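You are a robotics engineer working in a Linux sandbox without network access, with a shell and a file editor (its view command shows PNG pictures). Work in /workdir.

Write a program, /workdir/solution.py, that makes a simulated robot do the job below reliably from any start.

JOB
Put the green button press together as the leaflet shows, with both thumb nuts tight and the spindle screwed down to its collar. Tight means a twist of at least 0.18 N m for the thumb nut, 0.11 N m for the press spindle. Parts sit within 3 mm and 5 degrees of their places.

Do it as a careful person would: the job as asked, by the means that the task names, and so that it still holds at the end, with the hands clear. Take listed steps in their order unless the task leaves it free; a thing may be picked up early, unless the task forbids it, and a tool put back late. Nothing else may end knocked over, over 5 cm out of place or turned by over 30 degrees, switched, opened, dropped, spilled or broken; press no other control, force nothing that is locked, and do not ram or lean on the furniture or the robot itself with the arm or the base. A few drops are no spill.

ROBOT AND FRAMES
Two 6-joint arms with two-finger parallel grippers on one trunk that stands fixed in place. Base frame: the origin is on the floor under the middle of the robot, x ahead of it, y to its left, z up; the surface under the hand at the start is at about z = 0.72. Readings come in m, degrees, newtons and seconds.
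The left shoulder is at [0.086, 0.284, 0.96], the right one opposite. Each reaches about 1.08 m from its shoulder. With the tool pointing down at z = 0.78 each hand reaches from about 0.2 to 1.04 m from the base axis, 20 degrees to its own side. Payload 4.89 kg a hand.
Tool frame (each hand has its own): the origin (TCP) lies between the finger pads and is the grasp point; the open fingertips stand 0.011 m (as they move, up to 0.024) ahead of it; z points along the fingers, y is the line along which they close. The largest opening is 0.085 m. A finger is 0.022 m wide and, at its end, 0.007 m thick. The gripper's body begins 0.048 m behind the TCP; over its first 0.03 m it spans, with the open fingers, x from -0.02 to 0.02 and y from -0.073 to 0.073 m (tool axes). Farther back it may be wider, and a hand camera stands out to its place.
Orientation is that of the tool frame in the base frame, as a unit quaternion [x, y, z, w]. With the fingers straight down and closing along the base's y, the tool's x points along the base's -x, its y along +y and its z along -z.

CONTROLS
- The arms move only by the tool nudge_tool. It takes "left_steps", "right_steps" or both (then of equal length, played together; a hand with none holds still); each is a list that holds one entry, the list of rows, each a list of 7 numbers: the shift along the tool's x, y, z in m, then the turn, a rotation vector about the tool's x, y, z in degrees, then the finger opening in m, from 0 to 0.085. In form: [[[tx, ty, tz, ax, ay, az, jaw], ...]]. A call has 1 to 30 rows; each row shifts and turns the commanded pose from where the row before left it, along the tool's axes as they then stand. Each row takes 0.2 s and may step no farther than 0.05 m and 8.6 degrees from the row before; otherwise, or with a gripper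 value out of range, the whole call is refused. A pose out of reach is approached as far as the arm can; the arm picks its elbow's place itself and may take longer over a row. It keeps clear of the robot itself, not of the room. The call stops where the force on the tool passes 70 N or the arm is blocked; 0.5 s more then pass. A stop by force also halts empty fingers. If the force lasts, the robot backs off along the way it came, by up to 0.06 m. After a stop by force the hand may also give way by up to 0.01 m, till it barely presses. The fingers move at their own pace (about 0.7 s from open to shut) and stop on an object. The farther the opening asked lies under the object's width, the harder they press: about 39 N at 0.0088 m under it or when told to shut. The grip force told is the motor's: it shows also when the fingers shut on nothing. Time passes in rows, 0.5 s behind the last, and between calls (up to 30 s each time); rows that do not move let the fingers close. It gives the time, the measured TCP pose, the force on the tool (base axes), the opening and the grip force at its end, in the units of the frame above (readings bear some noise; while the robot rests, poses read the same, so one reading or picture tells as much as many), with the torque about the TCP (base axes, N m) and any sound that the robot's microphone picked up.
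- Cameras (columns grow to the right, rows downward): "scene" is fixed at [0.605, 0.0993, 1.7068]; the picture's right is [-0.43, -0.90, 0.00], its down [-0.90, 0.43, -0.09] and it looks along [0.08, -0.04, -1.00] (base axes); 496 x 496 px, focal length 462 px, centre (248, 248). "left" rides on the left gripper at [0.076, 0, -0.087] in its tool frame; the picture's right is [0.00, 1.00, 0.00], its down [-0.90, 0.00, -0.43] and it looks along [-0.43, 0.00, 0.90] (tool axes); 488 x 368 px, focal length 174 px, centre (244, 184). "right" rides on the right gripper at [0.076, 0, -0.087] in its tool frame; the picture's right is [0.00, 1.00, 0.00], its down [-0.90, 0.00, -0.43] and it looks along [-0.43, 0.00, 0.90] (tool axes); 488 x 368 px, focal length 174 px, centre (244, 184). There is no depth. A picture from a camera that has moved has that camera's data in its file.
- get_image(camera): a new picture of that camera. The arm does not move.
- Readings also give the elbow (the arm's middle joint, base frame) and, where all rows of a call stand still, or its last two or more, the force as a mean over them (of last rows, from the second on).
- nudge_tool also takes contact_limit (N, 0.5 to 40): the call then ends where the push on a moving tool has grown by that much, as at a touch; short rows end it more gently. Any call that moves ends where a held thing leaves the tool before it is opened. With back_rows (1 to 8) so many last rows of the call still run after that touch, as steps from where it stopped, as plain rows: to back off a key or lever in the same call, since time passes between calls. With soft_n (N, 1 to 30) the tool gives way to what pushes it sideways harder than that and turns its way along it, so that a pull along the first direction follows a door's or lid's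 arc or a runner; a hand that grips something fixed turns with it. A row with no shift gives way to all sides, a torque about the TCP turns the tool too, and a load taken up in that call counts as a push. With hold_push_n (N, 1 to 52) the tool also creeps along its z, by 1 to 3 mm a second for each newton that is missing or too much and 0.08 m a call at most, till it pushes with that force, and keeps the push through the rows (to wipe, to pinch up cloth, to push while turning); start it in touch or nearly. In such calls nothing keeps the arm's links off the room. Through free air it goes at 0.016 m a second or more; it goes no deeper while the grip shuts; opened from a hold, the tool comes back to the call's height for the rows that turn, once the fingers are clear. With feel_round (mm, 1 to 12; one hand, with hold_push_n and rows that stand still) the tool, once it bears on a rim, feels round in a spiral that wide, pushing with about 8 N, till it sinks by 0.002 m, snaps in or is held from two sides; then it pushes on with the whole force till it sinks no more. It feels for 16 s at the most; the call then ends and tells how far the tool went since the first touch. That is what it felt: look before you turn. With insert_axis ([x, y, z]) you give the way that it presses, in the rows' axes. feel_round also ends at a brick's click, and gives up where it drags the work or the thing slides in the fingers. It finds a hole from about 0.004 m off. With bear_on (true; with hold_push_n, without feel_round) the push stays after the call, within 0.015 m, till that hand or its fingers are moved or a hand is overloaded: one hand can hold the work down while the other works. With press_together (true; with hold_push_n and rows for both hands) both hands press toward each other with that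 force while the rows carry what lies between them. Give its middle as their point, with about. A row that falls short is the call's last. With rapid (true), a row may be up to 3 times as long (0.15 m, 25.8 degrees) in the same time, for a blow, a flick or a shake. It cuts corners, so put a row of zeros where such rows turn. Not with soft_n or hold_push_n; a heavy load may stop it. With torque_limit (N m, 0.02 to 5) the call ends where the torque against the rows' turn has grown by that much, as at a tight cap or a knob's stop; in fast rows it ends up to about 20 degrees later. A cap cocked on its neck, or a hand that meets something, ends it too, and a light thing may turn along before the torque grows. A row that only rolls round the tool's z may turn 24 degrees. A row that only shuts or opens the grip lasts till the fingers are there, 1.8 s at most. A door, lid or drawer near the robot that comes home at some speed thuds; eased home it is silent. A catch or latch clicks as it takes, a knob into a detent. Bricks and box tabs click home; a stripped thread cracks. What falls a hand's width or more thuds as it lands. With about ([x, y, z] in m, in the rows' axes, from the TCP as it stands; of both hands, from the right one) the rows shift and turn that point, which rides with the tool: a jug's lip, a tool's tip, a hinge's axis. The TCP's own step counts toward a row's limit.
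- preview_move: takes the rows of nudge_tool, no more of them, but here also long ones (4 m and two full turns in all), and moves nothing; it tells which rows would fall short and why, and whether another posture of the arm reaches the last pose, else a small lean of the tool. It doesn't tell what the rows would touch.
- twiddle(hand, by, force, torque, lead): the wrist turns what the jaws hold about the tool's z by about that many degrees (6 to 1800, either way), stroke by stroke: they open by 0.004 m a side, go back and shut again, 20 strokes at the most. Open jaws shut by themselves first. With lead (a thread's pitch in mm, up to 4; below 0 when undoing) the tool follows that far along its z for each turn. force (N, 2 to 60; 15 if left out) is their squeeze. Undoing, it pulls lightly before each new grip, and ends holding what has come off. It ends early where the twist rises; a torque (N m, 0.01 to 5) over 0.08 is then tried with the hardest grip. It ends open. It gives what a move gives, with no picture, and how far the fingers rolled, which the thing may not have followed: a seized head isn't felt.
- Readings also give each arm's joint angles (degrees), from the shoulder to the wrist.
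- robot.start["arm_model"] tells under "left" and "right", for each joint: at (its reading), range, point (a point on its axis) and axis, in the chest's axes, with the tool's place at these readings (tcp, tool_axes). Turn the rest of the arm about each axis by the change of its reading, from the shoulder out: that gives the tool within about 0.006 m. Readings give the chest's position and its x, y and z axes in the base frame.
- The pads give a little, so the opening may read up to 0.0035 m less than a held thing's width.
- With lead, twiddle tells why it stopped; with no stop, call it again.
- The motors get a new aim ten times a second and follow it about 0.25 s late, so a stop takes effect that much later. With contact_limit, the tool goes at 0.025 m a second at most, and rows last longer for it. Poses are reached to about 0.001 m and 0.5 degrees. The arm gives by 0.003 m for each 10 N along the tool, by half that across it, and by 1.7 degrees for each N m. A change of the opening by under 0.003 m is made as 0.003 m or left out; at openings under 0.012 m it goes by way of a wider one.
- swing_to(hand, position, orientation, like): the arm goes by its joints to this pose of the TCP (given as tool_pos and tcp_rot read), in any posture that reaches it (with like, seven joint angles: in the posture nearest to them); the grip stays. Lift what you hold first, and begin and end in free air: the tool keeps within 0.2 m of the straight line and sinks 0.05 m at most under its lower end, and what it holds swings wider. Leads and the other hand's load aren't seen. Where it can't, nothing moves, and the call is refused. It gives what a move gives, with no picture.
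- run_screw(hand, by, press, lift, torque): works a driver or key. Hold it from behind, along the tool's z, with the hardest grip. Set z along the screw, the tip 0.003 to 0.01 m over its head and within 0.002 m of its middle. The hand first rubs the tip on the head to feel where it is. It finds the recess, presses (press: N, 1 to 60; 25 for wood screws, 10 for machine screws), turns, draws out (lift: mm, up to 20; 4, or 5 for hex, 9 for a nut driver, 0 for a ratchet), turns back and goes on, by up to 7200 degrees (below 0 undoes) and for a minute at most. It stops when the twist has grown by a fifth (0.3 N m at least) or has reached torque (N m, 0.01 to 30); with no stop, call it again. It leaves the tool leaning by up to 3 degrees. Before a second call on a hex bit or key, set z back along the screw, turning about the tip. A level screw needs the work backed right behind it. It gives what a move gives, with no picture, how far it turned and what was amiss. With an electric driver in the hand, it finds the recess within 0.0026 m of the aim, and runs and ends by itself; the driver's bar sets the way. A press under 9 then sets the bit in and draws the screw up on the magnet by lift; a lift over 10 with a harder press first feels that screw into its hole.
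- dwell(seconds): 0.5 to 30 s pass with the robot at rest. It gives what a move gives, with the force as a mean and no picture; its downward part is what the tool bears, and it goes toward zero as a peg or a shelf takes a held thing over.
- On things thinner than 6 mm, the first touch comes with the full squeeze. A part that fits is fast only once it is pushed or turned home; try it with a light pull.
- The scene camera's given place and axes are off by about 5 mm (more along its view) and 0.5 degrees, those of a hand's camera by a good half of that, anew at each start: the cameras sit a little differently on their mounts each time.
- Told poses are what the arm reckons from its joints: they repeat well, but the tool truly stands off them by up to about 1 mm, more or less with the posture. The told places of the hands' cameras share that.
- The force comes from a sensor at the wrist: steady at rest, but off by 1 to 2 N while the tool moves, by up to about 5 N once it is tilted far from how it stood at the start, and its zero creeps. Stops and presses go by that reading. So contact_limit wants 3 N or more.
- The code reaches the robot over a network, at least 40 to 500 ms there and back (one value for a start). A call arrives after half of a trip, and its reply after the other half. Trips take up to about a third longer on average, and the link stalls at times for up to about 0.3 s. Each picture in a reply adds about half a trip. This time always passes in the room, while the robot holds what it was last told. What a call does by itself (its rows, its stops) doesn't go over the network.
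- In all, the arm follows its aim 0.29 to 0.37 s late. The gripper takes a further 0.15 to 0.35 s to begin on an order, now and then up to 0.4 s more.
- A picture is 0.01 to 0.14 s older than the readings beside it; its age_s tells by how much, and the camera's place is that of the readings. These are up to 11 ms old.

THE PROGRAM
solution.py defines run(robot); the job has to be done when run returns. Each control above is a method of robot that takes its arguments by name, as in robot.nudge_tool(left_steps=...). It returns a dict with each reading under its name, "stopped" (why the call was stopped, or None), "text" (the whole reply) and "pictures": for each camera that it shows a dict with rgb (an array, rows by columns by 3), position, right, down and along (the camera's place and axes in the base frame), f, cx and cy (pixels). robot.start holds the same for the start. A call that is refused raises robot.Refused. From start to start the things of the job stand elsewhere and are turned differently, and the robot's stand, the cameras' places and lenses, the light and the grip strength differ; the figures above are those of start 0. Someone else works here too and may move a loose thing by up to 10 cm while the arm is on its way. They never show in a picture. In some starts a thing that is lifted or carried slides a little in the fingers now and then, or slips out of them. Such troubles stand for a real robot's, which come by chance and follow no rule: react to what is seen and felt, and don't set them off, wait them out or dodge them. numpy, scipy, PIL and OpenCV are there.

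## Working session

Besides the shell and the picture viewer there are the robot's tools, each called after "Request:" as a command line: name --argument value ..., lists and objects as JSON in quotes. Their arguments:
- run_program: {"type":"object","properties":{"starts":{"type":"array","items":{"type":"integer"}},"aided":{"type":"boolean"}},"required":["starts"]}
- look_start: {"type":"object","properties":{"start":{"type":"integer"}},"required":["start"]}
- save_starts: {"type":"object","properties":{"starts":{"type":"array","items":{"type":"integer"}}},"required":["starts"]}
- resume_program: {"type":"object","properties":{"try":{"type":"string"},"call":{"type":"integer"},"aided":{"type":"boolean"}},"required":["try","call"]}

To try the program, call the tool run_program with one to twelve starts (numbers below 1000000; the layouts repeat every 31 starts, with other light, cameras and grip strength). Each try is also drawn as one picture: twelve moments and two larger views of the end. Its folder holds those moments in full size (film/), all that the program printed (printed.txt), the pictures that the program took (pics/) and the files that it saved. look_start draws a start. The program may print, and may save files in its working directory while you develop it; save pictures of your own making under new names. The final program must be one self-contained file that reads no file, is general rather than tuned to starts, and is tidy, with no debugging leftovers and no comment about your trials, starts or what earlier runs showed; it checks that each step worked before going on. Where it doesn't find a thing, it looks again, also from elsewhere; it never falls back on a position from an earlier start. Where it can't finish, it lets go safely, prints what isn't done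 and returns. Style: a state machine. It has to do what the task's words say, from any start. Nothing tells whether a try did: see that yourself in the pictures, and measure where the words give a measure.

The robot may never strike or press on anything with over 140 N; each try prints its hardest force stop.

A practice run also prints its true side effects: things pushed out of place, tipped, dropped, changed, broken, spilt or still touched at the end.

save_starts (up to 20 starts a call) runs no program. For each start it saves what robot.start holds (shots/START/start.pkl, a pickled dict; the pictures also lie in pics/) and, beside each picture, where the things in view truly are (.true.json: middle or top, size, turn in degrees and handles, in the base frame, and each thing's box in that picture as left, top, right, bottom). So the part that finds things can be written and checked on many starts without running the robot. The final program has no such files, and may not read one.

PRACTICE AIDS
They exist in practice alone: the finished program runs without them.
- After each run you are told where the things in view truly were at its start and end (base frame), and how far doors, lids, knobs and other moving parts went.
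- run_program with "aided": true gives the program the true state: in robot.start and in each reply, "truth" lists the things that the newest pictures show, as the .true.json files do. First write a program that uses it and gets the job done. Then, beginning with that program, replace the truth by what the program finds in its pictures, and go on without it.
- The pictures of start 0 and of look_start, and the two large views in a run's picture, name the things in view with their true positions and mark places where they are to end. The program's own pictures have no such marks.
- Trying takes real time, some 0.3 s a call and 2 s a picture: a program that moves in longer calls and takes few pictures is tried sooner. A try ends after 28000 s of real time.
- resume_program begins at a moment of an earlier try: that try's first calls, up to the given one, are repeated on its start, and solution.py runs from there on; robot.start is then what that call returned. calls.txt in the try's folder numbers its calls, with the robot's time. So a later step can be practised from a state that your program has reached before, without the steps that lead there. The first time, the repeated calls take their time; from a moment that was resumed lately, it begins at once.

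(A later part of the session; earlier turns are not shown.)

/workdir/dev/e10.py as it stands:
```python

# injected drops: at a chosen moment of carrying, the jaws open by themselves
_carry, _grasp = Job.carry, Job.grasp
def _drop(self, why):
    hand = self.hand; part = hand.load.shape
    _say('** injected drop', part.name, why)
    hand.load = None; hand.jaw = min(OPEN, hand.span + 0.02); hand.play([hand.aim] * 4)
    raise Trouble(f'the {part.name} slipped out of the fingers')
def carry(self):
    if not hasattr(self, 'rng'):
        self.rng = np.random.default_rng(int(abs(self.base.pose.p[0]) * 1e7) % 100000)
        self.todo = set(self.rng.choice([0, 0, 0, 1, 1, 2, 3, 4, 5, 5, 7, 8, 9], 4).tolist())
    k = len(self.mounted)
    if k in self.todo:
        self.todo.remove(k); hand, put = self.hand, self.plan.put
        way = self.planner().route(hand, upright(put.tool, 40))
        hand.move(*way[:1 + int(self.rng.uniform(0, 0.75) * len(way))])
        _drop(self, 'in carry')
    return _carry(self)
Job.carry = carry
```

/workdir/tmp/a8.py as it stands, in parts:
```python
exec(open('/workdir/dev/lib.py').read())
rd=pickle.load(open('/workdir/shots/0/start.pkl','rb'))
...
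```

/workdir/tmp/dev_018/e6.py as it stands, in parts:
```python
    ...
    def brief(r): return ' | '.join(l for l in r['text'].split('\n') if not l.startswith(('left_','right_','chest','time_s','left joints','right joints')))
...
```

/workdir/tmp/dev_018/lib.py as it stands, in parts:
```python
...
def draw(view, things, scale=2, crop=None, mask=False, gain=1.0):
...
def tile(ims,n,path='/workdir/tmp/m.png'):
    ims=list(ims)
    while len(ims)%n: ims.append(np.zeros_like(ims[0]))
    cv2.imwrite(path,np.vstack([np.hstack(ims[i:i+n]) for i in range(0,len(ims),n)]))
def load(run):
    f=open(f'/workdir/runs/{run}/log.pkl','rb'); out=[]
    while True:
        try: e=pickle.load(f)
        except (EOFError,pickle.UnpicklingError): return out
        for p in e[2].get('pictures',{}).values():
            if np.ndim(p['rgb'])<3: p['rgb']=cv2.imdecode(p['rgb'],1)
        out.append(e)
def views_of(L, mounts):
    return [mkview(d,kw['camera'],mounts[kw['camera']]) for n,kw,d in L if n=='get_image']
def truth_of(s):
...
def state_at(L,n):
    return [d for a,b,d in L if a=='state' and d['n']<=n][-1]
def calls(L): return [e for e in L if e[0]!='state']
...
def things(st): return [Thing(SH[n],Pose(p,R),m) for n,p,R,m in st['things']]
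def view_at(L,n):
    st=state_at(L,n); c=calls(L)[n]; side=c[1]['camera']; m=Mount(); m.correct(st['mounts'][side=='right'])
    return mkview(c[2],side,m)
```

Request:
run_program --starts '[21,22,23,24,25,26,27,28,29,30,17,4]' --aided true

```text
start 21: the program ran to its end; ended at 1272 s after 499 calls; force stops 0; side effects: cp ring was dropped, not set down; cp lower die was dropped, not set down; cp spring0 was dropped, not set down; picture: runs/020_start21/film.png
truly, at the start (base frame, m): lower die middle [0.696, -0.164, 0.737], turned 96.0 degrees; die ring middle [0.797, -0.28, 0.731], turned 7.0 degrees; die spring middle [0.767, 0.228, 0.746], turned 64.0 degrees; die spring middle [0.637, -0.036, 0.746], turned -12.0 degrees; ram plate middle [0.704, 0.21, 0.726], turned 86.0 degrees; upper die middle [0.823, -0.112, 0.737], turned 128.0 degrees; press bridge middle [0.865, 0.216, 0.73], turned -54.0 degrees; thumb nut middle [0.87, -0.272, 0.727], turned -64.0 degrees; thumb nut middle [0.973, 0.082, 0.727], turned -103.0 degrees; press spindle middle [0.78, -0.202, 0.736], turned -71.0 degrees; large flower button middle [0.755, -0.369, 0.724], turned 106.0 degrees
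truly, at the end (base frame, m): lower die middle [0.835, 0.025, 0.749], turned 89.0 degrees; die ring middle [0.835, 0.024, 0.767], turned 46.0 degrees; die spring middle [0.835, 0.084, 0.768], turned -31.0 degrees; die spring middle [0.836, -0.036, 0.768], turned -26.0 degrees; ram plate middle [0.835, 0.024, 0.8], turned 90.0 degrees; upper die middle [0.835, 0.024, 0.799], turned 112.0 degrees; press bridge middle [0.835, 0.024, 0.842], turned -90.0 degrees; thumb nut middle [0.835, 0.085, 0.855], turned 86.0 degrees; thumb nut middle [0.835, -0.035, 0.855], turned 22.0 degrees; press spindle middle [0.835, 0.024, 0.856], turned -154.0 degrees; brooch back middle [0.74, -0.49, 0.735], turned -95.0 degrees; brooch back middle [0.74, -0.555, 0.735], turned 4.0 degrees
Setback: the lower die slipped out of the fingers.
Setback: the die ring slipped out of the fingers.
Setback: the die spring slipped out of the fingers.
The press is put together.

start 22: the program ran to its end; ended at 1402 s after 700 calls; force stops 0; side effects: cp ram was dropped, not set down; cp lower die was dropped, not set down; cp ring was dropped, not set down; picture: runs/020_start22/film.png
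truly, at the start (base frame, m): lower die middle [0.737, -0.097, 0.737], turned -19.0 degrees; die ring middle [0.593, 0.068, 0.731], turned -85.0 degrees; die spring middle [0.668, 0.228, 0.746], turned -177.0 degrees; die spring middle [0.918, 0.16, 0.746], turned -91.0 degrees; ram plate middle [0.777, 0.292, 0.726], turned -114.0 degrees; upper die middle [0.611, -0.089, 0.737], turned -40.0 degrees; press bridge middle [0.871, 0.301, 0.73], turned -96.0 degrees; thumb nut middle [0.668, 0.105, 0.727], turned -9.0 degrees; thumb nut middle [0.688, -0.04, 0.727], turned -8.0 degrees; press spindle middle [0.931, 0.042, 0.736], turned 23.0 degrees; large flower button middle [0.705, -0.319, 0.724], turned 106.0 degrees; large flower button middle [0.789, -0.321, 0.724], turned -125.0 degrees; spindle block middle [0.875, -0.055, 0.74], turned -90.0 degrees; press base middle [0.785, 0.075, 0.788], turned -90.0 degrees; brooch back middle [0.69, -0.44, 0.735], turned -95.0 degrees; large flower button middle [0.876, -0.32, 0.724], turned 4.0 degrees
truly, at the end (base frame, m): lower die middle [0.785, 0.075, 0.749], turned 143.0 degrees; die ring middle [0.785, 0.074, 0.767], turned -140.0 degrees; die spring middle [0.785, 0.135, 0.768], turned 175.0 degrees; die spring middle [0.785, 0.014, 0.768], turned -94.0 degrees; ram plate middle [0.781, 0.242, 0.735], turned -156.0 degrees; upper die middle [0.611, -0.089, 0.737], turned -40.0 degrees; press bridge middle [0.871, 0.301, 0.73], turned -96.0 degrees; thumb nut middle [0.668, 0.105, 0.727], turned -9.0 degrees; thumb nut middle [0.688, -0.04, 0.727], turned -8.0 degrees; press spindle middle [0.931, 0.042, 0.736], turned 23.0 degrees; brooch back middle [0.69, -0.44, 0.735], turned -95.0 degrees; brooch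 back middle [0.69, -0.505, 0.735], turned 4.0 degrees; brooch back middle [0.69, -0.57, 0.735], turned 103.0 degrees; large flower button middle [0.705, -0.319, 0.724], turned 106.0 degrees
Setback: the lower die slipped out of the fingers.
Setback: the die ring slipped out of the fingers.
Setback: the ram plate slipped out of the fingers.
Setback: the ram plate is missing.
Setback: the ram plate is missing.
Setback: the ram plate is missing.
Setback: the ram plate is missing.
Setback: the ram plate is missing.
Setback: the ram plate is missing.
Setback: the ram plate is missing.
Setback: the ram plate is missing.
Setback: the ram plate is missing.
Setback: the ram plate is missing.
Setback: the ram plate is missing.
Setback: the ram plate is missing.
Setback: the ram plate is missing.
Setback: the ram plate is missing.
Not done: ram plate, upper die, press bridge, thumb nut, thumb nut, press spindle

start 23: the program ran to its end; ended at 772 s after 246 calls; force stops 0; side effects: none; picture: runs/020_start23/film.png
truly, at the start (base frame, m): lower die middle [0.707, -0.178, 0.737], turned -160.0 degrees; die ring middle [1.011, -0.192, 0.731], turned -154.0 degrees; die spring middle [0.778, 0.354, 0.746], turned 102.0 degrees; die spring middle [0.747, 0.177, 0.746], turned -77.0 degrees; ram plate middle [0.967, 0.125, 0.726], turned 73.0 degrees; upper die middle [0.599, 0.07, 0.737], turned 158.0 degrees; press bridge middle [0.926, 0.328, 0.73], turned -85.0 degrees; thumb nut middle [0.735, 0.069, 0.727], turned 80.0 degrees; thumb nut middle [0.714, -0.082, 0.727], turned 80.0 degrees; press spindle middle [0.916, -0.077, 0.736], turned -58.0 degrees; press base middle [0.835, 0.125, 0.788], turned -90.0 degrees; large flower button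 middle [0.755, -0.269, 0.724], turned 106.0 degrees
truly, at the end (base frame, m): lower die middle [0.877, -0.003, 0.737], turned 168.0 degrees; die ring middle [1.011, -0.192, 0.731], turned -154.0 degrees; die spring middle [0.778, 0.354, 0.746], turned 102.0 degrees; die spring middle [0.747, 0.177, 0.746], turned -77.0 degrees; ram plate middle [0.967, 0.125, 0.726], turned 73.0 degrees; upper die middle [0.599, 0.07, 0.737], turned 158.0 degrees; press bridge middle [0.926, 0.328, 0.73], turned -85.0 degrees; thumb nut middle [0.735, 0.069, 0.727], turned 80.0 degrees; thumb nut middle [0.714, -0.082, 0.727], turned 80.0 degrees; press spindle middle [0.916, -0.075, 0.736], turned -47.0 degrees; brooch back middle [0.74, -0.455, 0.735], turned 4.0 degrees; brooch back middle [0.74, -0.39, 0.735], turned -95.0 degrees; brooch back middle [0.74, -0.52, 0.735], turned 103.0 degrees
Setback: the lower die slipped out of the fingers.
Setback: the lower die slipped out of the fingers.
Setback: the lower die is missing.
Setback: the lower die is missing.
Setback: the lower die is missing.
Not done: lower die, die ring, die spring, die spring, ram plate, upper die, press bridge, thumb nut, thumb nut, press spindle

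start 24: the program ran to its end; ended at 820 s after 282 calls; force stops 0; side effects: cp spring1 on the floor; picture: runs/020_start24/film.png
truly, at the start (base frame, m): lower die middle [0.934, 0.005, 0.737], turned -173.0 degrees; die ring middle [0.936, -0.283, 0.731], turned 10.0 degrees; die spring middle [0.871, 0.303, 0.746], turned -75.0 degrees; die spring middle [0.899, 0.111, 0.746], turned -96.0 degrees; ram plate middle [0.733, 0.248, 0.726], turned 86.0 degrees; upper die middle [0.77, -0.113, 0.737], turned 52.0 degrees; press bridge middle [0.661, 0.068, 0.73], turned -68.0 degrees; thumb nut middle [0.885, 0.058, 0.727], turned -12.0 degrees; thumb nut middle [0.693, -0.114, 0.727], turned -151.0 degrees; press spindle middle [0.844, -0.219, 0.736], turned -101.0 degrees; large flower button middle [0.705, -0.369, 0.724], turned 106.0 degrees; large flower button middle [0.789, -0.371, 0.724], turned -125.0 degrees; brooch back middle [0.69, -0.49, 0.735], turned -95.0 degrees; large flower button middle [0.876, -0.37, 0.724], turned 4.0 degrees; spindle block middle [0.875, -0.105, 0.74], turned -90.0 degrees; press base middle [0.785, 0.025, 0.788], turned -90.0 degrees
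truly, at the end (base frame, m): lower die middle [0.785, 0.025, 0.749], turned -124.0 degrees; die ring middle [0.785, 0.025, 0.767], turned 46.0 degrees; die spring middle [0.786, -0.036, 0.768], turned -100.0 degrees; ram plate middle [0.733, 0.248, 0.726], turned 86.0 degrees; upper die middle [0.77, -0.113, 0.737], turned 52.0 degrees; press bridge middle [0.641, 0.063, 0.73], turned -88.0 degrees; thumb nut middle [0.693, -0.114, 0.727], turned -151.0 degrees; press spindle middle [0.844, -0.219, 0.736], turned -101.0 degrees; brooch back middle [0.69, -0.49, 0.735], turned -95.0 degrees; brooch back middle [0.69, -0.555, 0.735], turned 4.0 degrees; large flower button middle [0.705, -0.369, 0.724], turned 106.0 degrees; brooch back middle [0.69, -0.62, 0.735], turned 103.0 degrees
Setback: the lower die slipped out of the fingers.
Setback: the lower die slipped out of the fingers.
Setback: the lower die slipped out of the fingers.
Setback: the die spring slipped out of the fingers.
Setback: the jaws missed the die spring.
Setback: no hand can take the die spring where it lies.
Setback: the die spring is not where it was.
Setback: no hand can take the die spring where it lies.
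Not done: die spring, ram plate, upper die, press bridge, thumb nut, thumb nut, press spindle

start 25: the program ran to its end; ended at 1263 s after 477 calls; force stops 0; side effects: cp lower die was dropped, not set down; cp ram was dropped, not set down; cp spring0 was dropped, not set down; picture: runs/020_start25/film.png
truly, at the start (base frame, m): lower die middle [0.519, 0.151, 0.737], turned 105.0 degrees; die ring middle [0.675, 0.01, 0.731], turned 121.0 degrees; die spring middle [0.678, 0.162, 0.746], turned -47.0 degrees; die spring middle [0.659, 0.374, 0.746], turned -21.0 degrees; ram plate middle [0.767, 0.279, 0.726], turned -96.0 degrees; upper die middle [0.737, -0.108, 0.737], turned 169.0 degrees; press bridge middle [0.871, 0.292, 0.73], turned 113.0 degrees; thumb nut middle [0.617, 0.199, 0.727], turned 21.0 degrees; thumb nut middle [0.727, -0.225, 0.727], turned -108.0 degrees; press spindle middle [0.894, -0.184, 0.736], turned -157.0 degrees; large flower button middle [0.705, -0.319, 0.724], turned 106.0 degrees; press base middle [0.785, 0.075, 0.788], turned -90.0 degrees; large flower button middle [0.789, -0.321, 0.724], turned -125.0 degrees; spindle block middle [0.875, -0.055, 0.74], turned -90.0 degrees
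truly, at the end (base frame, m): lower die middle [0.786, 0.074, 0.749], turned 70.0 degrees; die ring middle [0.786, 0.074, 0.767], turned 115.0 degrees; die spring middle [0.786, 0.134, 0.768], turned -49.0 degrees; die spring middle [0.785, 0.014, 0.768], turned -60.0 degrees; ram plate middle [0.786, 0.074, 0.8], turned 90.0 degrees; upper die middle [0.786, 0.074, 0.799], turned -177.0 degrees; press bridge middle [0.786, 0.074, 0.842], turned 90.0 degrees; thumb nut middle [0.785, 0.134, 0.855], turned 142.0 degrees; thumb nut middle [0.785, 0.014, 0.855], turned 26.0 degrees; press spindle middle [0.786, 0.074, 0.856], turned -144.0 degrees; brooch back middle [0.69, -0.44, 0.735], turned -95.0 degrees; brooch back middle [0.69, -0.505, 0.735], turned 4.0 degrees; brooch back middle [0.69, -0.57, 0.735], turned 103.0 degrees; large flower button middle [0.705, -0.319, 0.724], turned 106.0 degrees
Setback: the lower die is not where it was.
Setback: the lower die slipped out of the fingers.
Setback: the die spring slipped out of the fingers.
Setback: the ram plate slipped out of the fingers.
The press is put together.

start 26: the program ran to its end; ended at 1364 s after 532 calls; force stops 0; side effects: cp spring1 was dropped, not set down; cp nut0 was dropped, not set down; picture: runs/020_start26/film.png
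truly, at the start (base frame, m): lower die middle [0.679, -0.072, 0.737], turned 117.0 degrees; die ring middle [0.908, -0.086, 0.731], turned -154.0 degrees; die spring middle [0.466, 0.104, 0.746], turned -66.0 degrees; die spring middle [0.68, -0.002, 0.746], turned 40.0 degrees; ram plate middle [0.603, 0.11, 0.726], turned -113.0 degrees; upper die middle [1.032, -0.007, 0.737], turned -154.0 degrees; press bridge middle [0.825, 0.147, 0.73], turned -54.0 degrees; thumb nut middle [0.993, -0.125, 0.727], turned -23.0 degrees; thumb nut middle [0.865, -0.254, 0.727], turned 25.0 degrees; press spindle middle [0.786, -0.18, 0.736], turned 90.0 degrees; press base middle [0.785, 0.042, 0.788], turned -45.0 degrees; press leaflet middle [0.979, 0.249, 0.853], turned -45.0 degrees
truly, at the end (base frame, m): lower die middle [0.785, 0.042, 0.749], turned 86.0 degrees; die ring middle [0.785, 0.042, 0.767], turned -153.0 degrees; die spring middle [0.827, 0.0, 0.768], turned -59.0 degrees; die spring middle [0.743, 0.085, 0.768], turned 177.0 degrees; ram plate middle [0.786, 0.042, 0.8], turned 135.0 degrees; upper die middle [0.786, 0.042, 0.799], turned -125.0 degrees; press bridge middle [0.784, 0.042, 0.842], turned -45.0 degrees; thumb nut middle [0.898, -0.006, 0.727], turned 3.0 degrees; thumb nut middle [0.827, 0.0, 0.855], turned 161.0 degrees; press spindle middle [0.786, -0.18, 0.736], turned 90.0 degrees
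Setback: the lower die slipped out of the fingers.
Setback: the die ring is not where it was.
Setback: the die spring slipped out of the fingers.
Setback: the die spring slipped out of the fingers.
Setback: the die spring slipped out of the fingers.
Setback: the die spring slipped out of the fingers.
Setback: the die spring slipped out of the fingers.
Setback: the die spring slipped out of the fingers.
Setback: the thumb nut slipped out of the fingers.
Setback: no hand can take the thumb nut where it lies.
Setback: no hand can take the thumb nut where it lies.
Setback: no hand can take the thumb nut where it lies.
Not done: thumb nut, press spindle

start 27: the program ran to its end; ended at 1210 s after 475 calls; force stops 0; side effects: cp lower die was dropped, not set down; cp ring was dropped, not set down; cp spring0 was dropped, not set down; cp ram was dropped, not set down; picture: runs/020_start27/film.png
truly, at the start (base frame, m): lower die middle [0.755, -0.312, 0.737], turned -43.0 degrees; die ring middle [0.96, -0.334, 0.731], turned -121.0 degrees; die spring middle [0.593, -0.02, 0.746], turned -154.0 degrees; die spring middle [0.711, 0.094, 0.746], turned 163.0 degrees; ram plate middle [0.602, 0.2, 0.726], turned -1.0 degrees; upper die middle [0.639, 0.075, 0.737], turned 63.0 degrees; press bridge middle [0.872, 0.195, 0.73], turned -85.0 degrees; thumb nut middle [0.682, -0.102, 0.727], turned -170.0 degrees; thumb nut middle [0.896, -0.087, 0.727], turned -154.0 degrees; press spindle middle [0.688, -0.189, 0.736], turned -7.0 degrees; large flower button middle [0.705, -0.419, 0.724], turned 106.0 degrees; large flower button middle [0.789, -0.421, 0.724], turned -125.0 degrees; press base middle [0.785, -0.025, 0.788], turned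 -90.0 degrees; brooch back middle [0.69, -0.54, 0.735], turned -95.0 degrees; spindle block middle [0.875, -0.155, 0.74], turned -90.0 degrees; large flower button middle [0.876, -0.42, 0.724], turned 4.0 degrees
truly, at the end (base frame, m): lower die middle [0.785, -0.025, 0.749], turned -128.0 degrees; die ring middle [0.824, -0.093, 0.753], turned -86.0 degrees; die spring middle [0.785, 0.035, 0.768], turned -5.0 degrees; die spring middle [0.785, -0.085, 0.768], turned 151.0 degrees; ram plate middle [0.785, -0.025, 0.8], turned -90.0 degrees; upper die middle [0.785, -0.024, 0.799], turned 50.0 degrees; press bridge middle [0.784, -0.025, 0.842], turned -90.0 degrees; thumb nut middle [0.785, 0.035, 0.855], turned -50.0 degrees; thumb nut middle [0.785, -0.085, 0.855], turned -86.0 degrees; press spindle middle [0.784, -0.025, 0.856], turned -50.0 degrees; brooch back middle [0.69, -0.54, 0.735], turned -95.0 degrees; large flower button middle [0.705, -0.419, 0.724], turned 106.0 degrees; brooch back middle [0.69, -0.605, 0.735], turned 4.0 degrees
Setback: the lower die slipped out of the fingers.
Setback: the die ring slipped out of the fingers.
Setback: the die spring slipped out of the fingers.
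Setback: the ram plate slipped out of the fingers.
The press is put together.

start 28: the program ran to its end; ended at 251 s after 85 calls; force stops 0; side effects: none; picture: runs/020_start28/film.png
truly, at the start (base frame, m): lower die middle [0.79, -0.247, 0.737], turned 41.0 degrees; die ring middle [1.032, -0.01, 0.731], turned 46.0 degrees; die spring middle [0.749, 0.032, 0.746], turned 44.0 degrees; die spring middle [0.737, 0.088, 0.746], turned 97.0 degrees; ram plate middle [0.825, 0.029, 0.726], turned -73.0 degrees; upper die middle [0.925, -0.153, 0.737], turned -16.0 degrees; press bridge middle [0.846, 0.266, 0.73], turned -152.0 degrees; thumb nut middle [0.821, -0.165, 0.727], turned -169.0 degrees; thumb nut middle [0.866, -0.103, 0.727], turned 89.0 degrees; press spindle middle [0.689, -0.097, 0.736], turned 137.0 degrees; large flower button middle [0.855, -0.369, 0.724], turned 106.0 degrees; brooch back middle [0.84, -0.49, 0.735], turned -95.0 degrees; large flower button middle [0.939, -0.371, 0.724], turned -125.0 degrees; brooch back middle [0.84, -0.555, 0.735], turned 4.0 degrees
truly, at the end (base frame, m): lower die middle [0.935, 0.025, 0.749], turned 28.0 degrees; die ring middle [1.074, -0.074, 0.731], turned 79.0 degrees; die spring middle [0.749, 0.032, 0.746], turned 44.0 degrees; die spring middle [0.737, 0.088, 0.746], turned 97.0 degrees; ram plate middle [0.825, 0.029, 0.726], turned -73.0 degrees; upper die middle [0.925, -0.153, 0.737], turned -16.0 degrees; press bridge middle [0.846, 0.266, 0.73], turned -152.0 degrees; thumb nut middle [0.821, -0.165, 0.727], turned -169.0 degrees; thumb nut middle [0.866, -0.103, 0.727], turned 89.0 degrees; press spindle middle [0.689, -0.097, 0.736], turned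 137.0 degrees
Setback: the die ring slipped out of the fingers.
Setback: no hand can take the die ring where it lies.
Setback: no hand can take the die ring where it lies.
Setback: no hand can take the die ring where it lies.
Not done: die ring, die spring, die spring, ram plate, upper die, press bridge, thumb nut, thumb nut, press spindle

start 29: the program ran to its end; ended at 707 s after 231 calls; force stops 0; side effects: cp lower die on the floor; picture: runs/020_start29/film.png
truly, at the start (base frame, m): lower die middle [0.733, -0.235, 0.737], turned 58.0 degrees; die ring middle [0.76, -0.157, 0.731], turned -8.0 degrees; die spring middle [0.906, 0.142, 0.746], turned 130.0 degrees; die spring middle [0.663, 0.15, 0.746], turned 69.0 degrees; ram plate middle [0.903, 0.003, 0.726], turned 100.0 degrees; upper die middle [0.803, -0.299, 0.737], turned -107.0 degrees; press bridge middle [0.803, 0.204, 0.73], turned -99.0 degrees; thumb nut middle [0.566, -0.278, 0.727], turned 124.0 degrees; thumb nut middle [0.654, -0.267, 0.727], turned -81.0 degrees; press spindle middle [0.624, -0.027, 0.736], turned -110.0 degrees; press base middle [0.785, -0.025, 0.788], turned -90.0 degrees; large flower button middle [0.705, -0.419, 0.724], turned 106.0 degrees; large flower button middle [0.789, -0.421, 0.724], turned -125.0 degrees; spindle block middle [0.875, -0.155, 0.74], turned -90.0 degrees; brooch back middle [0.69, -0.54, 0.735], turned -95.0 degrees
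truly, at the end (base frame, m): lower die middle [0.451, -0.049, 0.017], turned 99.0 degrees; die ring middle [0.76, -0.157, 0.731], turned -8.0 degrees; die spring middle [0.906, 0.142, 0.746], turned 130.0 degrees; die spring middle [0.663, 0.15, 0.746], turned 69.0 degrees; ram plate middle [0.903, 0.003, 0.726], turned 100.0 degrees; upper die middle [0.803, -0.299, 0.737], turned -107.0 degrees; press bridge middle [0.803, 0.204, 0.73], turned -99.0 degrees; thumb nut middle [0.566, -0.278, 0.727], turned 124.0 degrees; thumb nut middle [0.654, -0.267, 0.727], turned -81.0 degrees; press spindle middle [0.624, -0.027, 0.736], turned -110.0 degrees; brooch back middle [0.69, -0.54, 0.735], turned -95.0 degrees; large flower button middle [0.705, -0.419, 0.724], turned 106.0 degrees; brooch back middle [0.69, -0.605, 0.735], turned 4.0 degrees
Setback: the lower die slipped out of the fingers.
Setback: the lower die is missing.
Setback: the lower die is missing.
Setback: the lower die is missing.
Not done: lower die, die ring, die spring, die spring, ram plate, upper die, press bridge, thumb nut, thumb nut, press spindle

start 30: the program ran to its end; ended at 1058 s after 376 calls; force stops 0; side effects: none; picture: runs/020_start30/film.png
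truly, at the start (base frame, m): lower die middle [0.659, -0.154, 0.737], turned 131.0 degrees; die ring middle [0.694, 0.159, 0.731], turned 162.0 degrees; die spring middle [0.738, -0.127, 0.746], turned -172.0 degrees; die spring middle [0.522, -0.003, 0.746], turned 65.0 degrees; ram plate middle [0.602, 0.18, 0.726], turned -141.0 degrees; upper die middle [0.885, -0.155, 0.737], turned -18.0 degrees; press bridge middle [0.634, -0.033, 0.73], turned -112.0 degrees; thumb nut middle [0.999, -0.036, 0.727], turned -159.0 degrees; thumb nut middle [0.799, -0.14, 0.727], turned 109.0 degrees; press spindle middle [0.994, -0.153, 0.736], turned -120.0 degrees; press base middle [0.785, 0.043, 0.788], turned -45.0 degrees; press leaflet middle [0.999, 0.244, 0.853], turned -46.0 degrees
truly, at the end (base frame, m): lower die middle [0.785, 0.042, 0.749], turned 124.0 degrees; die ring middle [0.785, 0.042, 0.767], turned -114.0 degrees; die spring middle [0.827, -0.001, 0.768], turned -174.0 degrees; die spring middle [0.742, 0.085, 0.768], turned 89.0 degrees; ram plate middle [0.785, 0.042, 0.8], turned 135.0 degrees; upper die middle [0.785, 0.042, 0.799], turned -17.0 degrees; press bridge middle [0.785, 0.042, 0.842], turned 135.0 degrees; thumb nut middle [0.878, -0.015, 0.727], turned -118.0 degrees; thumb nut middle [0.827, 0.0, 0.855], turned -131.0 degrees; press spindle middle [0.994, -0.153, 0.736], turned -120.0 degrees
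Setback: the die ring slipped out of the fingers.
Setback: the die ring slipped out of the fingers.
Setback: the ram plate slipped out of the fingers.
Setback: the press bridge slipped out of the fingers.
Setback: the thumb nut slipped out of the fingers.
Setback: no hand can take the thumb nut where it lies.
Setback: no hand can take the thumb nut where it lies.
Setback: no hand can take the thumb nut where it lies.
Not done: thumb nut, press spindle

start 17: the program ran to its end; ended at 1508 s after 618 calls; force stops 0; side effects: cp ring was dropped, not set down; cp lower die was dropped, not set down; cp upper die was dropped, not set down; picture: runs/020_start17/film.png
truly, at the start (base frame, m): lower die middle [0.796, -0.19, 0.737], turned 105.0 degrees; die ring middle [0.863, -0.308, 0.731], turned 20.0 degrees; die spring middle [0.599, -0.097, 0.746], turned -139.0 degrees; die spring middle [0.604, 0.086, 0.746], turned 98.0 degrees; ram plate middle [0.697, 0.132, 0.726], turned -94.0 degrees; upper die middle [0.683, -0.087, 0.737], turned 46.0 degrees; press bridge middle [0.929, 0.168, 0.73], turned -91.0 degrees; thumb nut middle [0.782, 0.173, 0.727], turned -134.0 degrees; thumb nut middle [0.873, 0.021, 0.727], turned 77.0 degrees; press spindle middle [0.948, -0.167, 0.736], turned 29.0 degrees; large flower button middle [0.705, -0.419, 0.724], turned 106.0 degrees; spindle block middle [0.875, -0.155, 0.74], turned -90.0 degrees; press base middle [0.785, -0.025, 0.788], turned -90.0 degrees; large flower button middle [0.789, -0.421, 0.724], turned -125.0 degrees; large flower button middle [0.876, -0.42, 0.724], turned 4.0 degrees; brooch back middle [0.69, -0.54, 0.735], turned -95.0 degrees
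truly, at the end (base frame, m): lower die middle [0.786, -0.029, 0.749], turned 96.0 degrees; die ring middle [0.786, -0.029, 0.767], turned 23.0 degrees; die spring middle [0.786, -0.09, 0.768], turned -145.0 degrees; die spring middle [0.786, 0.031, 0.768], turned 82.0 degrees; ram plate middle [0.786, -0.029, 0.8], turned -90.0 degrees; upper die middle [0.786, -0.029, 0.799], turned 136.0 degrees; press bridge middle [0.786, -0.03, 0.842], turned -90.0 degrees; thumb nut middle [0.786, 0.03, 0.855], turned -21.0 degrees; thumb nut middle [0.786, -0.09, 0.855], turned -145.0 degrees; press spindle middle [0.786, -0.03, 0.856], turned -1.0 degrees; brooch back middle [0.69, -0.54, 0.735], turned -95.0 degrees; large flower button middle [0.705, -0.419, 0.724], turned 106.0 degrees; brooch back middle [0.69, -0.605, 0.735], turned 4.0 degrees
Setback: the lower die slipped out of the fingers.
Setback: the die ring slipped out of the fingers.
Setback: the jaws missed the upper die.
Setback: the upper die slipped out of the fingers.
Setback: the upper die slipped out of the fingers.
Setback: the jaws missed the press spindle.
Setback: the press spindle is missing.
The press is put together.

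start 4: the program ran to its end; ended at 2019 s after 723 calls; force stops 0; side effects: cp lower die was dropped, not set down; cp spring0 was dropped, not set down; cp nut1 was dropped, not set down; picture: runs/020_start4/film.png
truly, at the start (base frame, m): lower die middle [0.779, -0.252, 0.737], turned -32.0 degrees; die ring middle [0.697, 0.1, 0.731], turned -15.0 degrees; die spring middle [0.699, 0.021, 0.746], turned -33.0 degrees; die spring middle [0.872, 0.062, 0.746], turned 149.0 degrees; ram plate middle [0.842, 0.225, 0.726], turned 118.0 degrees; upper die middle [0.75, 0.173, 0.737], turned -69.0 degrees; press bridge middle [0.558, 0.186, 0.73], turned -28.0 degrees; thumb nut middle [0.916, -0.213, 0.727], turned 154.0 degrees; thumb nut middle [0.796, -0.136, 0.727], turned 63.0 degrees; press spindle middle [0.651, -0.123, 0.736], turned 39.0 degrees; press base middle [0.785, 0.025, 0.788], turned -90.0 degrees; large flower button middle [0.705, -0.369, 0.724], turned 106.0 degrees; brooch back middle [0.69, -0.49, 0.735], turned -95.0 degrees; large flower button middle [0.789, -0.371, 0.724], turned -125.0 degrees; brooch back middle [0.69, -0.555, 0.735], turned 4.0 degrees; press leaflet middle [1.068, 0.112, 0.853], turned -90.0 degrees
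truly, at the end (base frame, m): lower die middle [0.785, 0.024, 0.749], turned 149.0 degrees; die ring middle [0.785, 0.024, 0.767], turned -35.0 degrees; die spring middle [0.786, 0.084, 0.768], turned 149.0 degrees; ram plate middle [0.786, 0.025, 0.8], turned 90.0 degrees; upper die middle [0.785, 0.025, 0.799], turned -83.0 degrees; press bridge middle [0.785, 0.025, 0.842], turned -90.0 degrees; thumb nut middle [0.785, -0.035, 0.855], turned -70.0 degrees; thumb nut middle [0.785, 0.085, 0.855], turned 123.0 degrees; press spindle middle [0.785, 0.025, 0.856], turned 106.0 degrees; brooch back middle [0.69, -0.49, 0.735], turned -95.0 degrees; brooch back middle [0.69, -0.555, 0.735], turned 4.0 degrees; large flower button middle [0.705, -0.369, 0.724], turned 106.0 degrees
Setback: the lower die is not where it was.
Setback: the lower die slipped out of the fingers.
Setback: the lower die is missing.
Setback: the lower die slipped out of the fingers.
Setback: the die spring slipped out of the fingers.
Setback: the thumb nut slipped out of the fingers.
Setback: the thumb nut slipped out of the fingers.
The press is put together.
```

```bash
cd /workdir
cat > dev/brief.sh <<'E'
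#!/bin/sh
# brief.sh RUN FROM TO : states, fits and stops only
awk -v a=$2 -v b=$3 '/^    [0-9]+ t/{n=$1; if($0!~/stopped|heard|hold_push/) next} /^== /{n=$4} n>=a&&n<=b' /workdir/runs/$1/log.txt | grep -v 'follow_press\|== choose\|== grasp\|== recover' | sed "s/contact_limit/cl/; s/torque_limit/tl/; s/hold_push_n/hp/; s/ M\[[^]]*\]//; s/stopped in row/row/; s/: the force on the tool changed.*/ touch/; s/ ([a-z]* hand)//; s/^ *//; s/; the commanded pose is now the measured one//; s/\.[0-9]\([ )]\)/\1/g; s/ call / /" | cut -c1-${4:-170}
E
chmod +x dev/brief.sh; dev/brief.sh 020_start27 60 150
```

```text
60 t161 r 2 {'hp': 8, 'feel_round': 4} p(778 -25 769) F(1 -1 1) w34 row 2: it sank and bears again, or is held from two sides; the commanded pose is now t
== check 62 step 0
fit[check] lower die m0.74 at(786 -24 748) d(0 -0 0) r(0 -0 -0)
fit[check] lower die m0.62 at(784 -25 752) d(-1 -1 -0) r(0 -0 0)
== approach 66 step 1 tilt 0 direct True w38 lean 0/0 cost 0.6
fit[approach] die ring m0.78 at(959 -332 730) d(-0 -0 0) r(0 -0 -0)
** injected drop die ring in carry
74 t187 r 4  p(824 -93 902) F(-0 -0 0) w58  heard: thud
== check 76 step 1
fit[check] die ring m0.36 at(782 -25 766) d(-2 -0 -0) r(0 -0 0)
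== approach 80 step 2 tilt 0 direct True w24 lean 0/0 cost 0.7
fit[approach] die spring m0.75 at(711 95 746) d(-0 -0 0) r(0 -0 -0)
== carry 86 step 2
fit[see_hold] die spring m0.62 at(0 0 33) d(-0 0 0) r(0 -0 0)
== insert 90 step 2
== check 95 step 2
fit[check] die spring m0.72 at(784 -84 768) d(-0 0 0) r(-0 -0 0)
fit[check] die spring m0.72 at(784 -84 772) d(-0 -0 -0) r(0 -0 0)
fit[check] die spring m0.56 at(784 -85 776) d(-0 -0 -0) r(0 -0 -0)
fit[check] die spring m0.46 at(784 -84 780) d(-0 -0 -0) r(-0 -0 0)
fit[check] die spring m0.43 at(784 -84 784) d(-0 0 0) r(-0 -0 0)
fit[check] die spring m0.37 at(784 -84 788) d(-0 0 -0) r(-0 -0 0)
fit[check] die spring m0.32 at(784 -84 792) d(-0 0 -0) r(-0 -0 0)
fit[check] die spring m0.30 at(784 -84 808) d(-0 0 -0) r(0 -0 0)
== approach 99 step 3 tilt 0 direct True w24 lean 0/0 cost 0.6
fit[approach] die spring m0.67 at(593 -19 746) d(0 -0 -0) r(-0 -0 -0)
** injected drop die spring in carry
109 t252 l 4  p(669 2 935) F(0 -0 0) w44  heard: thud
== look_near 111 step 3
fit[take_stock] thumb nut m0.72 at(895 -87 727) d(-0 -0 -0) r(0 0 -0)
fit[take_stock] upper die m0.76 at(638 75 736) d(-0 -0 -0) r(-0 0 0)
fit[take_stock] thumb nut m0.67 at(681 -101 727) d(-0 -0 -0) r(0 0 0)
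fit[take_stock] press spindle m0.42 at(688 -187 735) d(-0 0 -0) r(-0 -0 -3)
strays die spring 0.49(693 44 731)t90 0.32(764 51 753)t90 0.27(764 -54 753)t90
== examine 117 step 3
fit[examine] die spring m0.43 at(692 43 731) d(-0 -0 0) r(-0 0 0)
fit[examine] die spring m0.44 at(692 43 732) d(-0 0 0) r(0 -0 -0)
== approach 124 step 3 tilt 90 direct False w24 lean 45/45 cost 3.4
fit[approach] die spring m0.66 at(694 46 731) d(1 2 0) r(-0 0 -0)
== set_down 131 step 3
134 t331 r 4 {'cl': 5} p(563 -38 778) F(0 -1 -0) w23 row 4 touch
== examine 136 step 3
fit[examine] die spring m0.67 at(557 -24 746) d(0 0 -0) r(0 -0 0)
fit[examine] die spring m0.68 at(557 -23 745) d(0 0 -0) r(0 -0 0)
== approach 142 step 3 tilt 0 direct True w24 lean 0/0 cost 0.6
fit[approach] die spring m0.54 at(556 -24 746) d(-0 -0 -0) r(-0 -0 -0)
== carry 149 step 3
```

```bash
cd /workdir; cat > tmp/e3.py <<'E'
import glob,re,collections
D=collections.defaultdict(list)
for f in sorted(glob.glob('/workdir/runs/01[8]_*/log.txt')+glob.glob('/workdir/runs/02*/log.txt')):
    cur=None
    for l in open(f):
        if l.startswith('== '):
            if cur: D[cur[0][0]].append((max(m for _,m in cur),f.split('/')[3]))
            cur=[] if l.startswith('== check') else None
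        m=re.match(r'\s+fit\[check\] (.*) m([\d.]+)',l)
        if m and cur is not None: cur.append((m[1],float(m[2])))
for k,v in D.items(): v.sort(); print(k,len(v),v[:4],v[len(v)//2][0])
E
python3 tmp/e3.py; dev/brief.sh 020_start23 40 130; dev/brief.sh 020_start24 150 282
```

```text
lower die 21 [(0.51, '020_start25'), (0.55, '020_start4'), (0.57, '018_start10'), (0.57, '018_start9')] 0.64
die ring 21 [(0.3, '020_start30'), (0.36, '020_start27'), (0.57, '018_start9'), (0.58, '018_start11')] 0.67
die spring 39 [(0.12, '018_start19'), (0.6, '020_start4'), (0.63, '020_start22'), (0.63, '020_start27')] 0.71
ram plate 17 [(0.77, '020_start25'), (0.79, '020_start27'), (0.81, '020_start4'), (0.82, '020_start30')] 0.85
upper die 17 [(0.66, '020_start4'), (0.67, '018_start9'), (0.67, '020_start26'), (0.69, '018_start11')] 0.72
press bridge 17 [(0.69, '020_start4'), (0.7, '018_start9'), (0.71, '020_start25'), (0.71, '020_start26')] 0.76
thumb nut 32 [(0.64, '018_start10'), (0.66, '020_start25'), (0.67, '018_start11'), (0.67, '018_start12')] 0.71
press spindle 22 [(0.07, '018_start17'), (0.07, '018_start17'), (0.08, '018_start17'), (0.11, '018_start17')] 0.34
fit[examine] lower die m0.59 at(735 -114 736) d(-0 0 0) r(-0 -0 -0)
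fit[examine] lower die m0.66 at(735 -114 737) d(0 0 1) r(0 -1 0)
uneven 0.048
== approach 46 step 0 tilt 0 direct True w34 lean 0/0 cost 0.7
fit[approach] lower die m0.43 at(735 -113 736) d(-0 0 -0) r(0 0 0)
== carry 53 step 0
54 t174 l 10  p(834 44 912) F(0 -0 0) w0 row 8: the held thing left the tool heard: thud
!!  carry Trouble('the lower die slipped out of the fingers')
== check 56 step 0
== look_near 60 step 0
fit[take_stock] ram plate m0.82 at(967 125 726) d(0 0 0) r(-0 -0 -0)
fit[take_stock] press bridge m0.76 at(925 326 730) d(-0 -0 -0) r(-0 -0 -0)
fit[take_stock] die spring m0.69 at(747 176 746) d(0 -0 -0) r(0 0 0)
fit[take_stock] thumb nut m0.69 at(735 68 727) d(0 0 -0) r(0 -0 -0)
fit[take_stock] thumb nut m0.65 at(714 -82 727) d(-0 0 -0) r(0 0 -0)
fit[take_stock] die spring m0.59 at(778 353 746) d(0 -0 -0) r(0 0 0)
fit[take_stock] spindle block m0.11 at(923 -22 740) d(3 0 -0) r(-0 -0 -3)
strays lower die 
== seek 66 step 0
fit[take_stock] ram plate m0.85 at(967 125 726) d(0 -0 0) r(0 -0 0)
fit[take_stock] press bridge m0.81 at(926 327 730) d(0 0 -0) r(-0 -0 0)
fit[take_stock] die spring m0.72 at(747 176 746) d(-0 -0 -0) r(0 0 0)
fit[take_stock] die ring m0.82 at(1011 -192 730) d(-0 -0 0) r(-0 -0 -0)
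fit[take_stock] upper die m0.81 at(599 69 736) d(-2 1 0) r(-0 0 -0)
fit[take_stock] thumb nut m0.75 at(735 68 727) d(-0 -0 -0) r(0 0 0)
fit[take_stock] thumb nut m0.76 at(714 -82 727) d(-0 -0 0) r(0 0 0)
fit[take_stock] die spring m0.66 at(778 353 746) d(-0 0 -0) r(-0 -0 -0)
fit[take_stock] press spindle m0.42 at(917 -76 735) d(-0 1 -0) r(-0 -0 -5)
fit[take_stock] spindle block m0.13 at(921 -19 740) d(1 2 0) r(0 -0 -0)
strays lower die 0.29(798 54 759)t90 0.28(796 101 759)t90 0.28(747 -262 737)t90 0.27(795 141 759)t90
== examine 103 step 0
fit[examine] lower die m0.11 at(797 50 759) d(-0 -3 0) r(0 -0 2)
fit[examine] lower die m0.17 at(799 72 755) d(2 2 -3) r(0 -14 3)
== examine 109 step 0
fit[examine] lower die m0.22 at(797 101 759) d(0 -0 -0) r(0 0 -1)
fit[examine] lower die m0.20 at(798 108 751) d(0 -1 -7) r(-0 -4 -1)
== examine 116 step 0
fit[examine] lower die m0.11 at(748 -263 737) d(1 -0 0) r(-0 0 -3)
fit[examine] lower die m0.19 at(750 -270 737) d(-0 -0 0) r(-1 1 -1)
== examine 123 step 0
fit[examine] lower die m0.16 at(798 141 759) d(2 -0 -0) r(0 0 0)
fit[examine] lower die m0.21 at(783 135 765) d(-0 7 6) r(0 0 0)
== seek 130 step 0
== insert 150 step 1
154 t428 r 3 {'cl': 4} p(786 25 784) F(-0 0 -0) w37 row 3 touch
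== check 156 step 1
fit[check] die ring m0.68 at(786 24 766) d(0 -0 0) r(0 -0 0)
fit[check] die ring m0.66 at(785 24 770) d(-0 -0 -0) r(0 -0 -0)
fit[check] die ring m0.48 at(783 24 774) d(-2 -0 -0) r(-0 0 0)
== approach 160 step 2 tilt 0 direct True w24 lean 0/0 cost 0.8
fit[approach] die spring m0.82 at(900 110 746) d(0 -0 -0) r(-0 -0 -0)
** injected drop die spring in carry
170 t462 l 4  p(874 82 935) F(-0 -0 -0) w44  heard: thud
171 t463 l 1  p(874 82 935) F(-0 -0 -0) w52  heard: thud, thud
== look_near 172 step 2
fit[take_stock] thumb nut m0.81 at(886 57 727) d(0 -0 -0) r(0 -0 0)
fit[take_stock] upper die m0.73 at(770 -113 736) d(0 0 -0) r(-0 -0 0)
fit[take_stock] die spring m0.72 at(871 302 746) d(-0 -0 -0) r(0 -0 0)
strays die spring 0.35(764 87 753)t90 0.35(821 87 753)t90 0.34(643 9 731)t90
strays press bridge 
== approach 178 step 2 tilt 0 direct True w24 lean 0/0 cost 0.7
fit[approach] die spring m0.81 at(872 302 746) d(0 0 -0) r(0 -0 -0)
== carry 184 step 2
fit[see_hold] die spring m0.66 at(0 -0 34) d(-0 -0 0) r(-0 -0 -0)
== insert 188 step 2
== check 193 step 2
fit[check] die spring m0.71 at(786 -35 768) d(0 -0 0) r(-0 -0 -0)
fit[check] die spring m0.66 at(786 -35 772) d(0 0 -0) r(-0 -0 -0)
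fit[check] die spring m0.50 at(785 -35 776) d(-0 0 -0) r(-0 -0 -0)
fit[check] die spring m0.44 at(786 -35 780) d(0 -0 0) r(0 0 -0)
fit[check] die spring m0.40 at(786 -35 784) d(0 -0 -0) r(-0 -0 -0)
fit[check] die spring m0.35 at(786 -35 788) d(0 0 -0) r(-1 -0 0)
== examine 197 step 3
fit[examine] die spring m0.27 at(763 87 753) d(-1 0 -0) r(-0 -0 0)
fit[examine] die spring m0.41 at(753 86 744) d(-4 -2 -9) r(-5 -0 -2)
== examine 203 step 3
fit[examine] die spring m0.27 at(821 87 753) d(-0 0 -0) r(-0 0 -1)
fit[examine] die spring m0.36 at(810 87 754) d(-0 -0 0) r(-4 -0 -2)
== approach 210 step 3 tilt 90 direct False w24 lean 40/50 cost 3.5
fit[approach] die spring m0.56 at(809 87 753) d(-0 -0 0) r(-0 -0 -0)
!!  grasp Trouble('the jaws missed the die spring')
== check 217 step 3
== look_near 221 step 3
fit[take_stock] thumb nut m0.89 at(886 57 727) d(0 0 -0) r(0 -0 0)
fit[take_stock] ram plate m0.78 at(734 248 726) d(-0 0 -0) r(-0 0 -0)
fit[take_stock] thumb nut m0.73 at(694 -113 727) d(0 0 -0) r(0 -0 0)
strays die spring 0.37(810 87 753)t90 0.32(754 87 753)t90 0.29(644 117 731)t90 0.26(636 -5 731)t90
strays press bridge 0.76(642 63 730)t0
== examine 228 step 3
fit[examine] die spring m0.26 at(809 87 753) d(-1 -0 0) r(-0 0 -1)
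fit[examine] die spring m0.25 at(813 87 747) d(4 -1 -6) r(-5 -0 -4)
== examine 235 step 3
fit[examine] die spring m0.29 at(752 88 753) d(-1 0 -0) r(-0 0 -2)
fit[examine] die spring m0.38 at(753 86 745) d(-3 -2 -8) r(-5 -0 -2)
== examine 242 step 3
fit[examine] die spring m0.46 at(646 118 731) d(2 0 0) r(-0 -0 3)
fit[examine] die spring m0.39 at(644 117 734) d(0 0 2) r(-3 -0 2)
== examine 249 step 3
fit[examine] die spring m0.39 at(644 117 734) d(0 0 0) r(-0 -0 0)
fit[examine] die spring m0.39 at(643 117 735) d(-0 0 1) r(-1 0 -0)
== approach 256 step 3 tilt 94 direct False w24 lean 40/48 cost 3.8
fit[approach] die spring m0.18 at(646 113 735) d(3 -4 -0) r(0 0 1)
!!  approach Trouble('the die spring is not where it was')
== look_near 261 step 3
fit[take_stock] thumb nut m0.85 at(886 57 727) d(0 -0 0) r(0 0 0)
fit[take_stock] ram plate m0.82 at(734 248 726) d(-0 0 -0) r(-0 -0 0)
fit[take_stock] upper die m0.72 at(770 -113 736) d(0 -0 -0) r(-0 0 -0)
fit[take_stock] thumb nut m0.72 at(694 -113 727) d(-0 -0 -0) r(0 0 0)
strays die spring 0.38(747 87 753)t90 0.32(646 117 731)t90 0.27(652 -5 731)t90
strays press bridge 0.81(641 63 730)t0
== examine 267 step 3
fit[examine] die spring m0.24 at(747 88 753) d(-0 0 -0) r(-0 -0 1)
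fit[examine] die spring m0.28 at(753 85 742) d(0 -4 -11) r(-14 2 4)
== examine 274 step 3
fit[examine] die spring m0.46 at(646 117 731) d(-0 0 0) r(-0 -0 0)
fit[examine] die spring m0.38 at(648 117 729) d(1 0 -2) r(-0 -0 0)
== give_up 281 step 3
```

```bash
cd /workdir; cat > tmp/v.py <<'E'
# v.py RUN x,y,z half scale n1 n2 ... : crops of pictures with known things drawn
exec(open('/workdir/dev/lib.py').read())
L=load(sys.argv[1]); c=np.array(eval(sys.argv[2]))/1000; h=int(sys.argv[3]); sc=float(sys.argv[4]); C=calls(L); ims=[]
ns=[]
for a in sys.argv[5:]:
    lo,_,hi=a.partition('-'); ns+=[n for n in range(int(lo),int(hi or lo)+1) if C[n][0]=='get_image']
for n in ns:
    v=view_at(L,n); im=draw(v,things(state_at(L,n)),sc,(c,h)); cv2.putText(im,str(n),(2,14),0,0.5,(0,0,255),1); ims.append(im)
tile(ims,min(len(ims),1400//(2*h)))
E
grep -m3 search runs/020_start23/log.txt | cut -c1-700; python3 tmp/v.py 020_start23 890,-20,735 170 3 8-20 60-65 2>&1 | tail -3; grep -h "fit.check. press spindle" runs/018*/log.txt runs/020*/log.txt | awk '{print $4}' | sort | tr '\n' ' '
```

```text
  search 1 press base:0.67(832.4 124.3 787.7)
  search 2 leaflet:0.70(1028.1 154.1 720.0) leaflet:0.67(1026.6 -467.1 720.0)
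  search 2 leaflet:0.75(1032.6 153.3 720.0) leaflet:0.73(1027.9 -463.8 720.0)
m0.01 m0.02 m0.02 m0.02 m0.03 m0.03 m0.03 m0.03 m0.03 m0.03 m0.03 m0.03 m0.03 m0.03 m0.03 m0.03 m0.03 m0.04 m0.04 m0.04 m0.04 m0.04 m0.04 m0.04 m0.04 m0.04 m0.04 m0.04 m0.04 m0.04 m0.04 m0.04 m0.04 m0.05 m0.05 m0.05 m0.05 m0.05 m0.05 m0.05 m0.05 m0.05 m0.05 m0.05 m0.05 m0.05 m0.05 m0.06 m0.06 m0.06 m0.06 m0.06 m0.06 m0.06 m0.06 m0.06 m0.06 m0.06 m0.06 m0.06 m0.07 m0.07 m0.07 m0.07 m0.07 m0.07 m0.07 m0.07 m0.07 m0.07 m0.07 m0.07 m0.07 m0.08 m0.08 m0.08 m0.08 m0.08 m0.08 m0.08 m0.08 m0.08 m0.09 m0.09 m0.09 m0.09 m0.09 m0.09 m0.09 m0.09 m0.09 m0.09 m0.10 m0.10 m0.10 m0.10 m0.10 m0.10 m0.10 m0.10 m0.11 m0.11 m0.11 m0.11 m0.11 m0.11 m0.11 m0.11 m0.11 m0.12 m0.12 m0.12 m0.12 m0.12 m0.12 m0.12 m0.13 m0.13 m0.14 m0.14 m0.15 m0.15 m0.15 m0.15 m0.15 m0.15 m0.17 m0.17 m0.19 m0.19 m0.19 m0.19 m0.19 m0.20 m0.20 m0.21 m0.21 m0.21 m0.23 m0.23 m0.25 m0.27 m0.27 m0.27 m0.31 m0.32 m0.33 m0.34 m0.36 m0.37 m0.37 m0.39 m0.39 m0.40 m0.40 m0.41 m0.41 m0.41 
```

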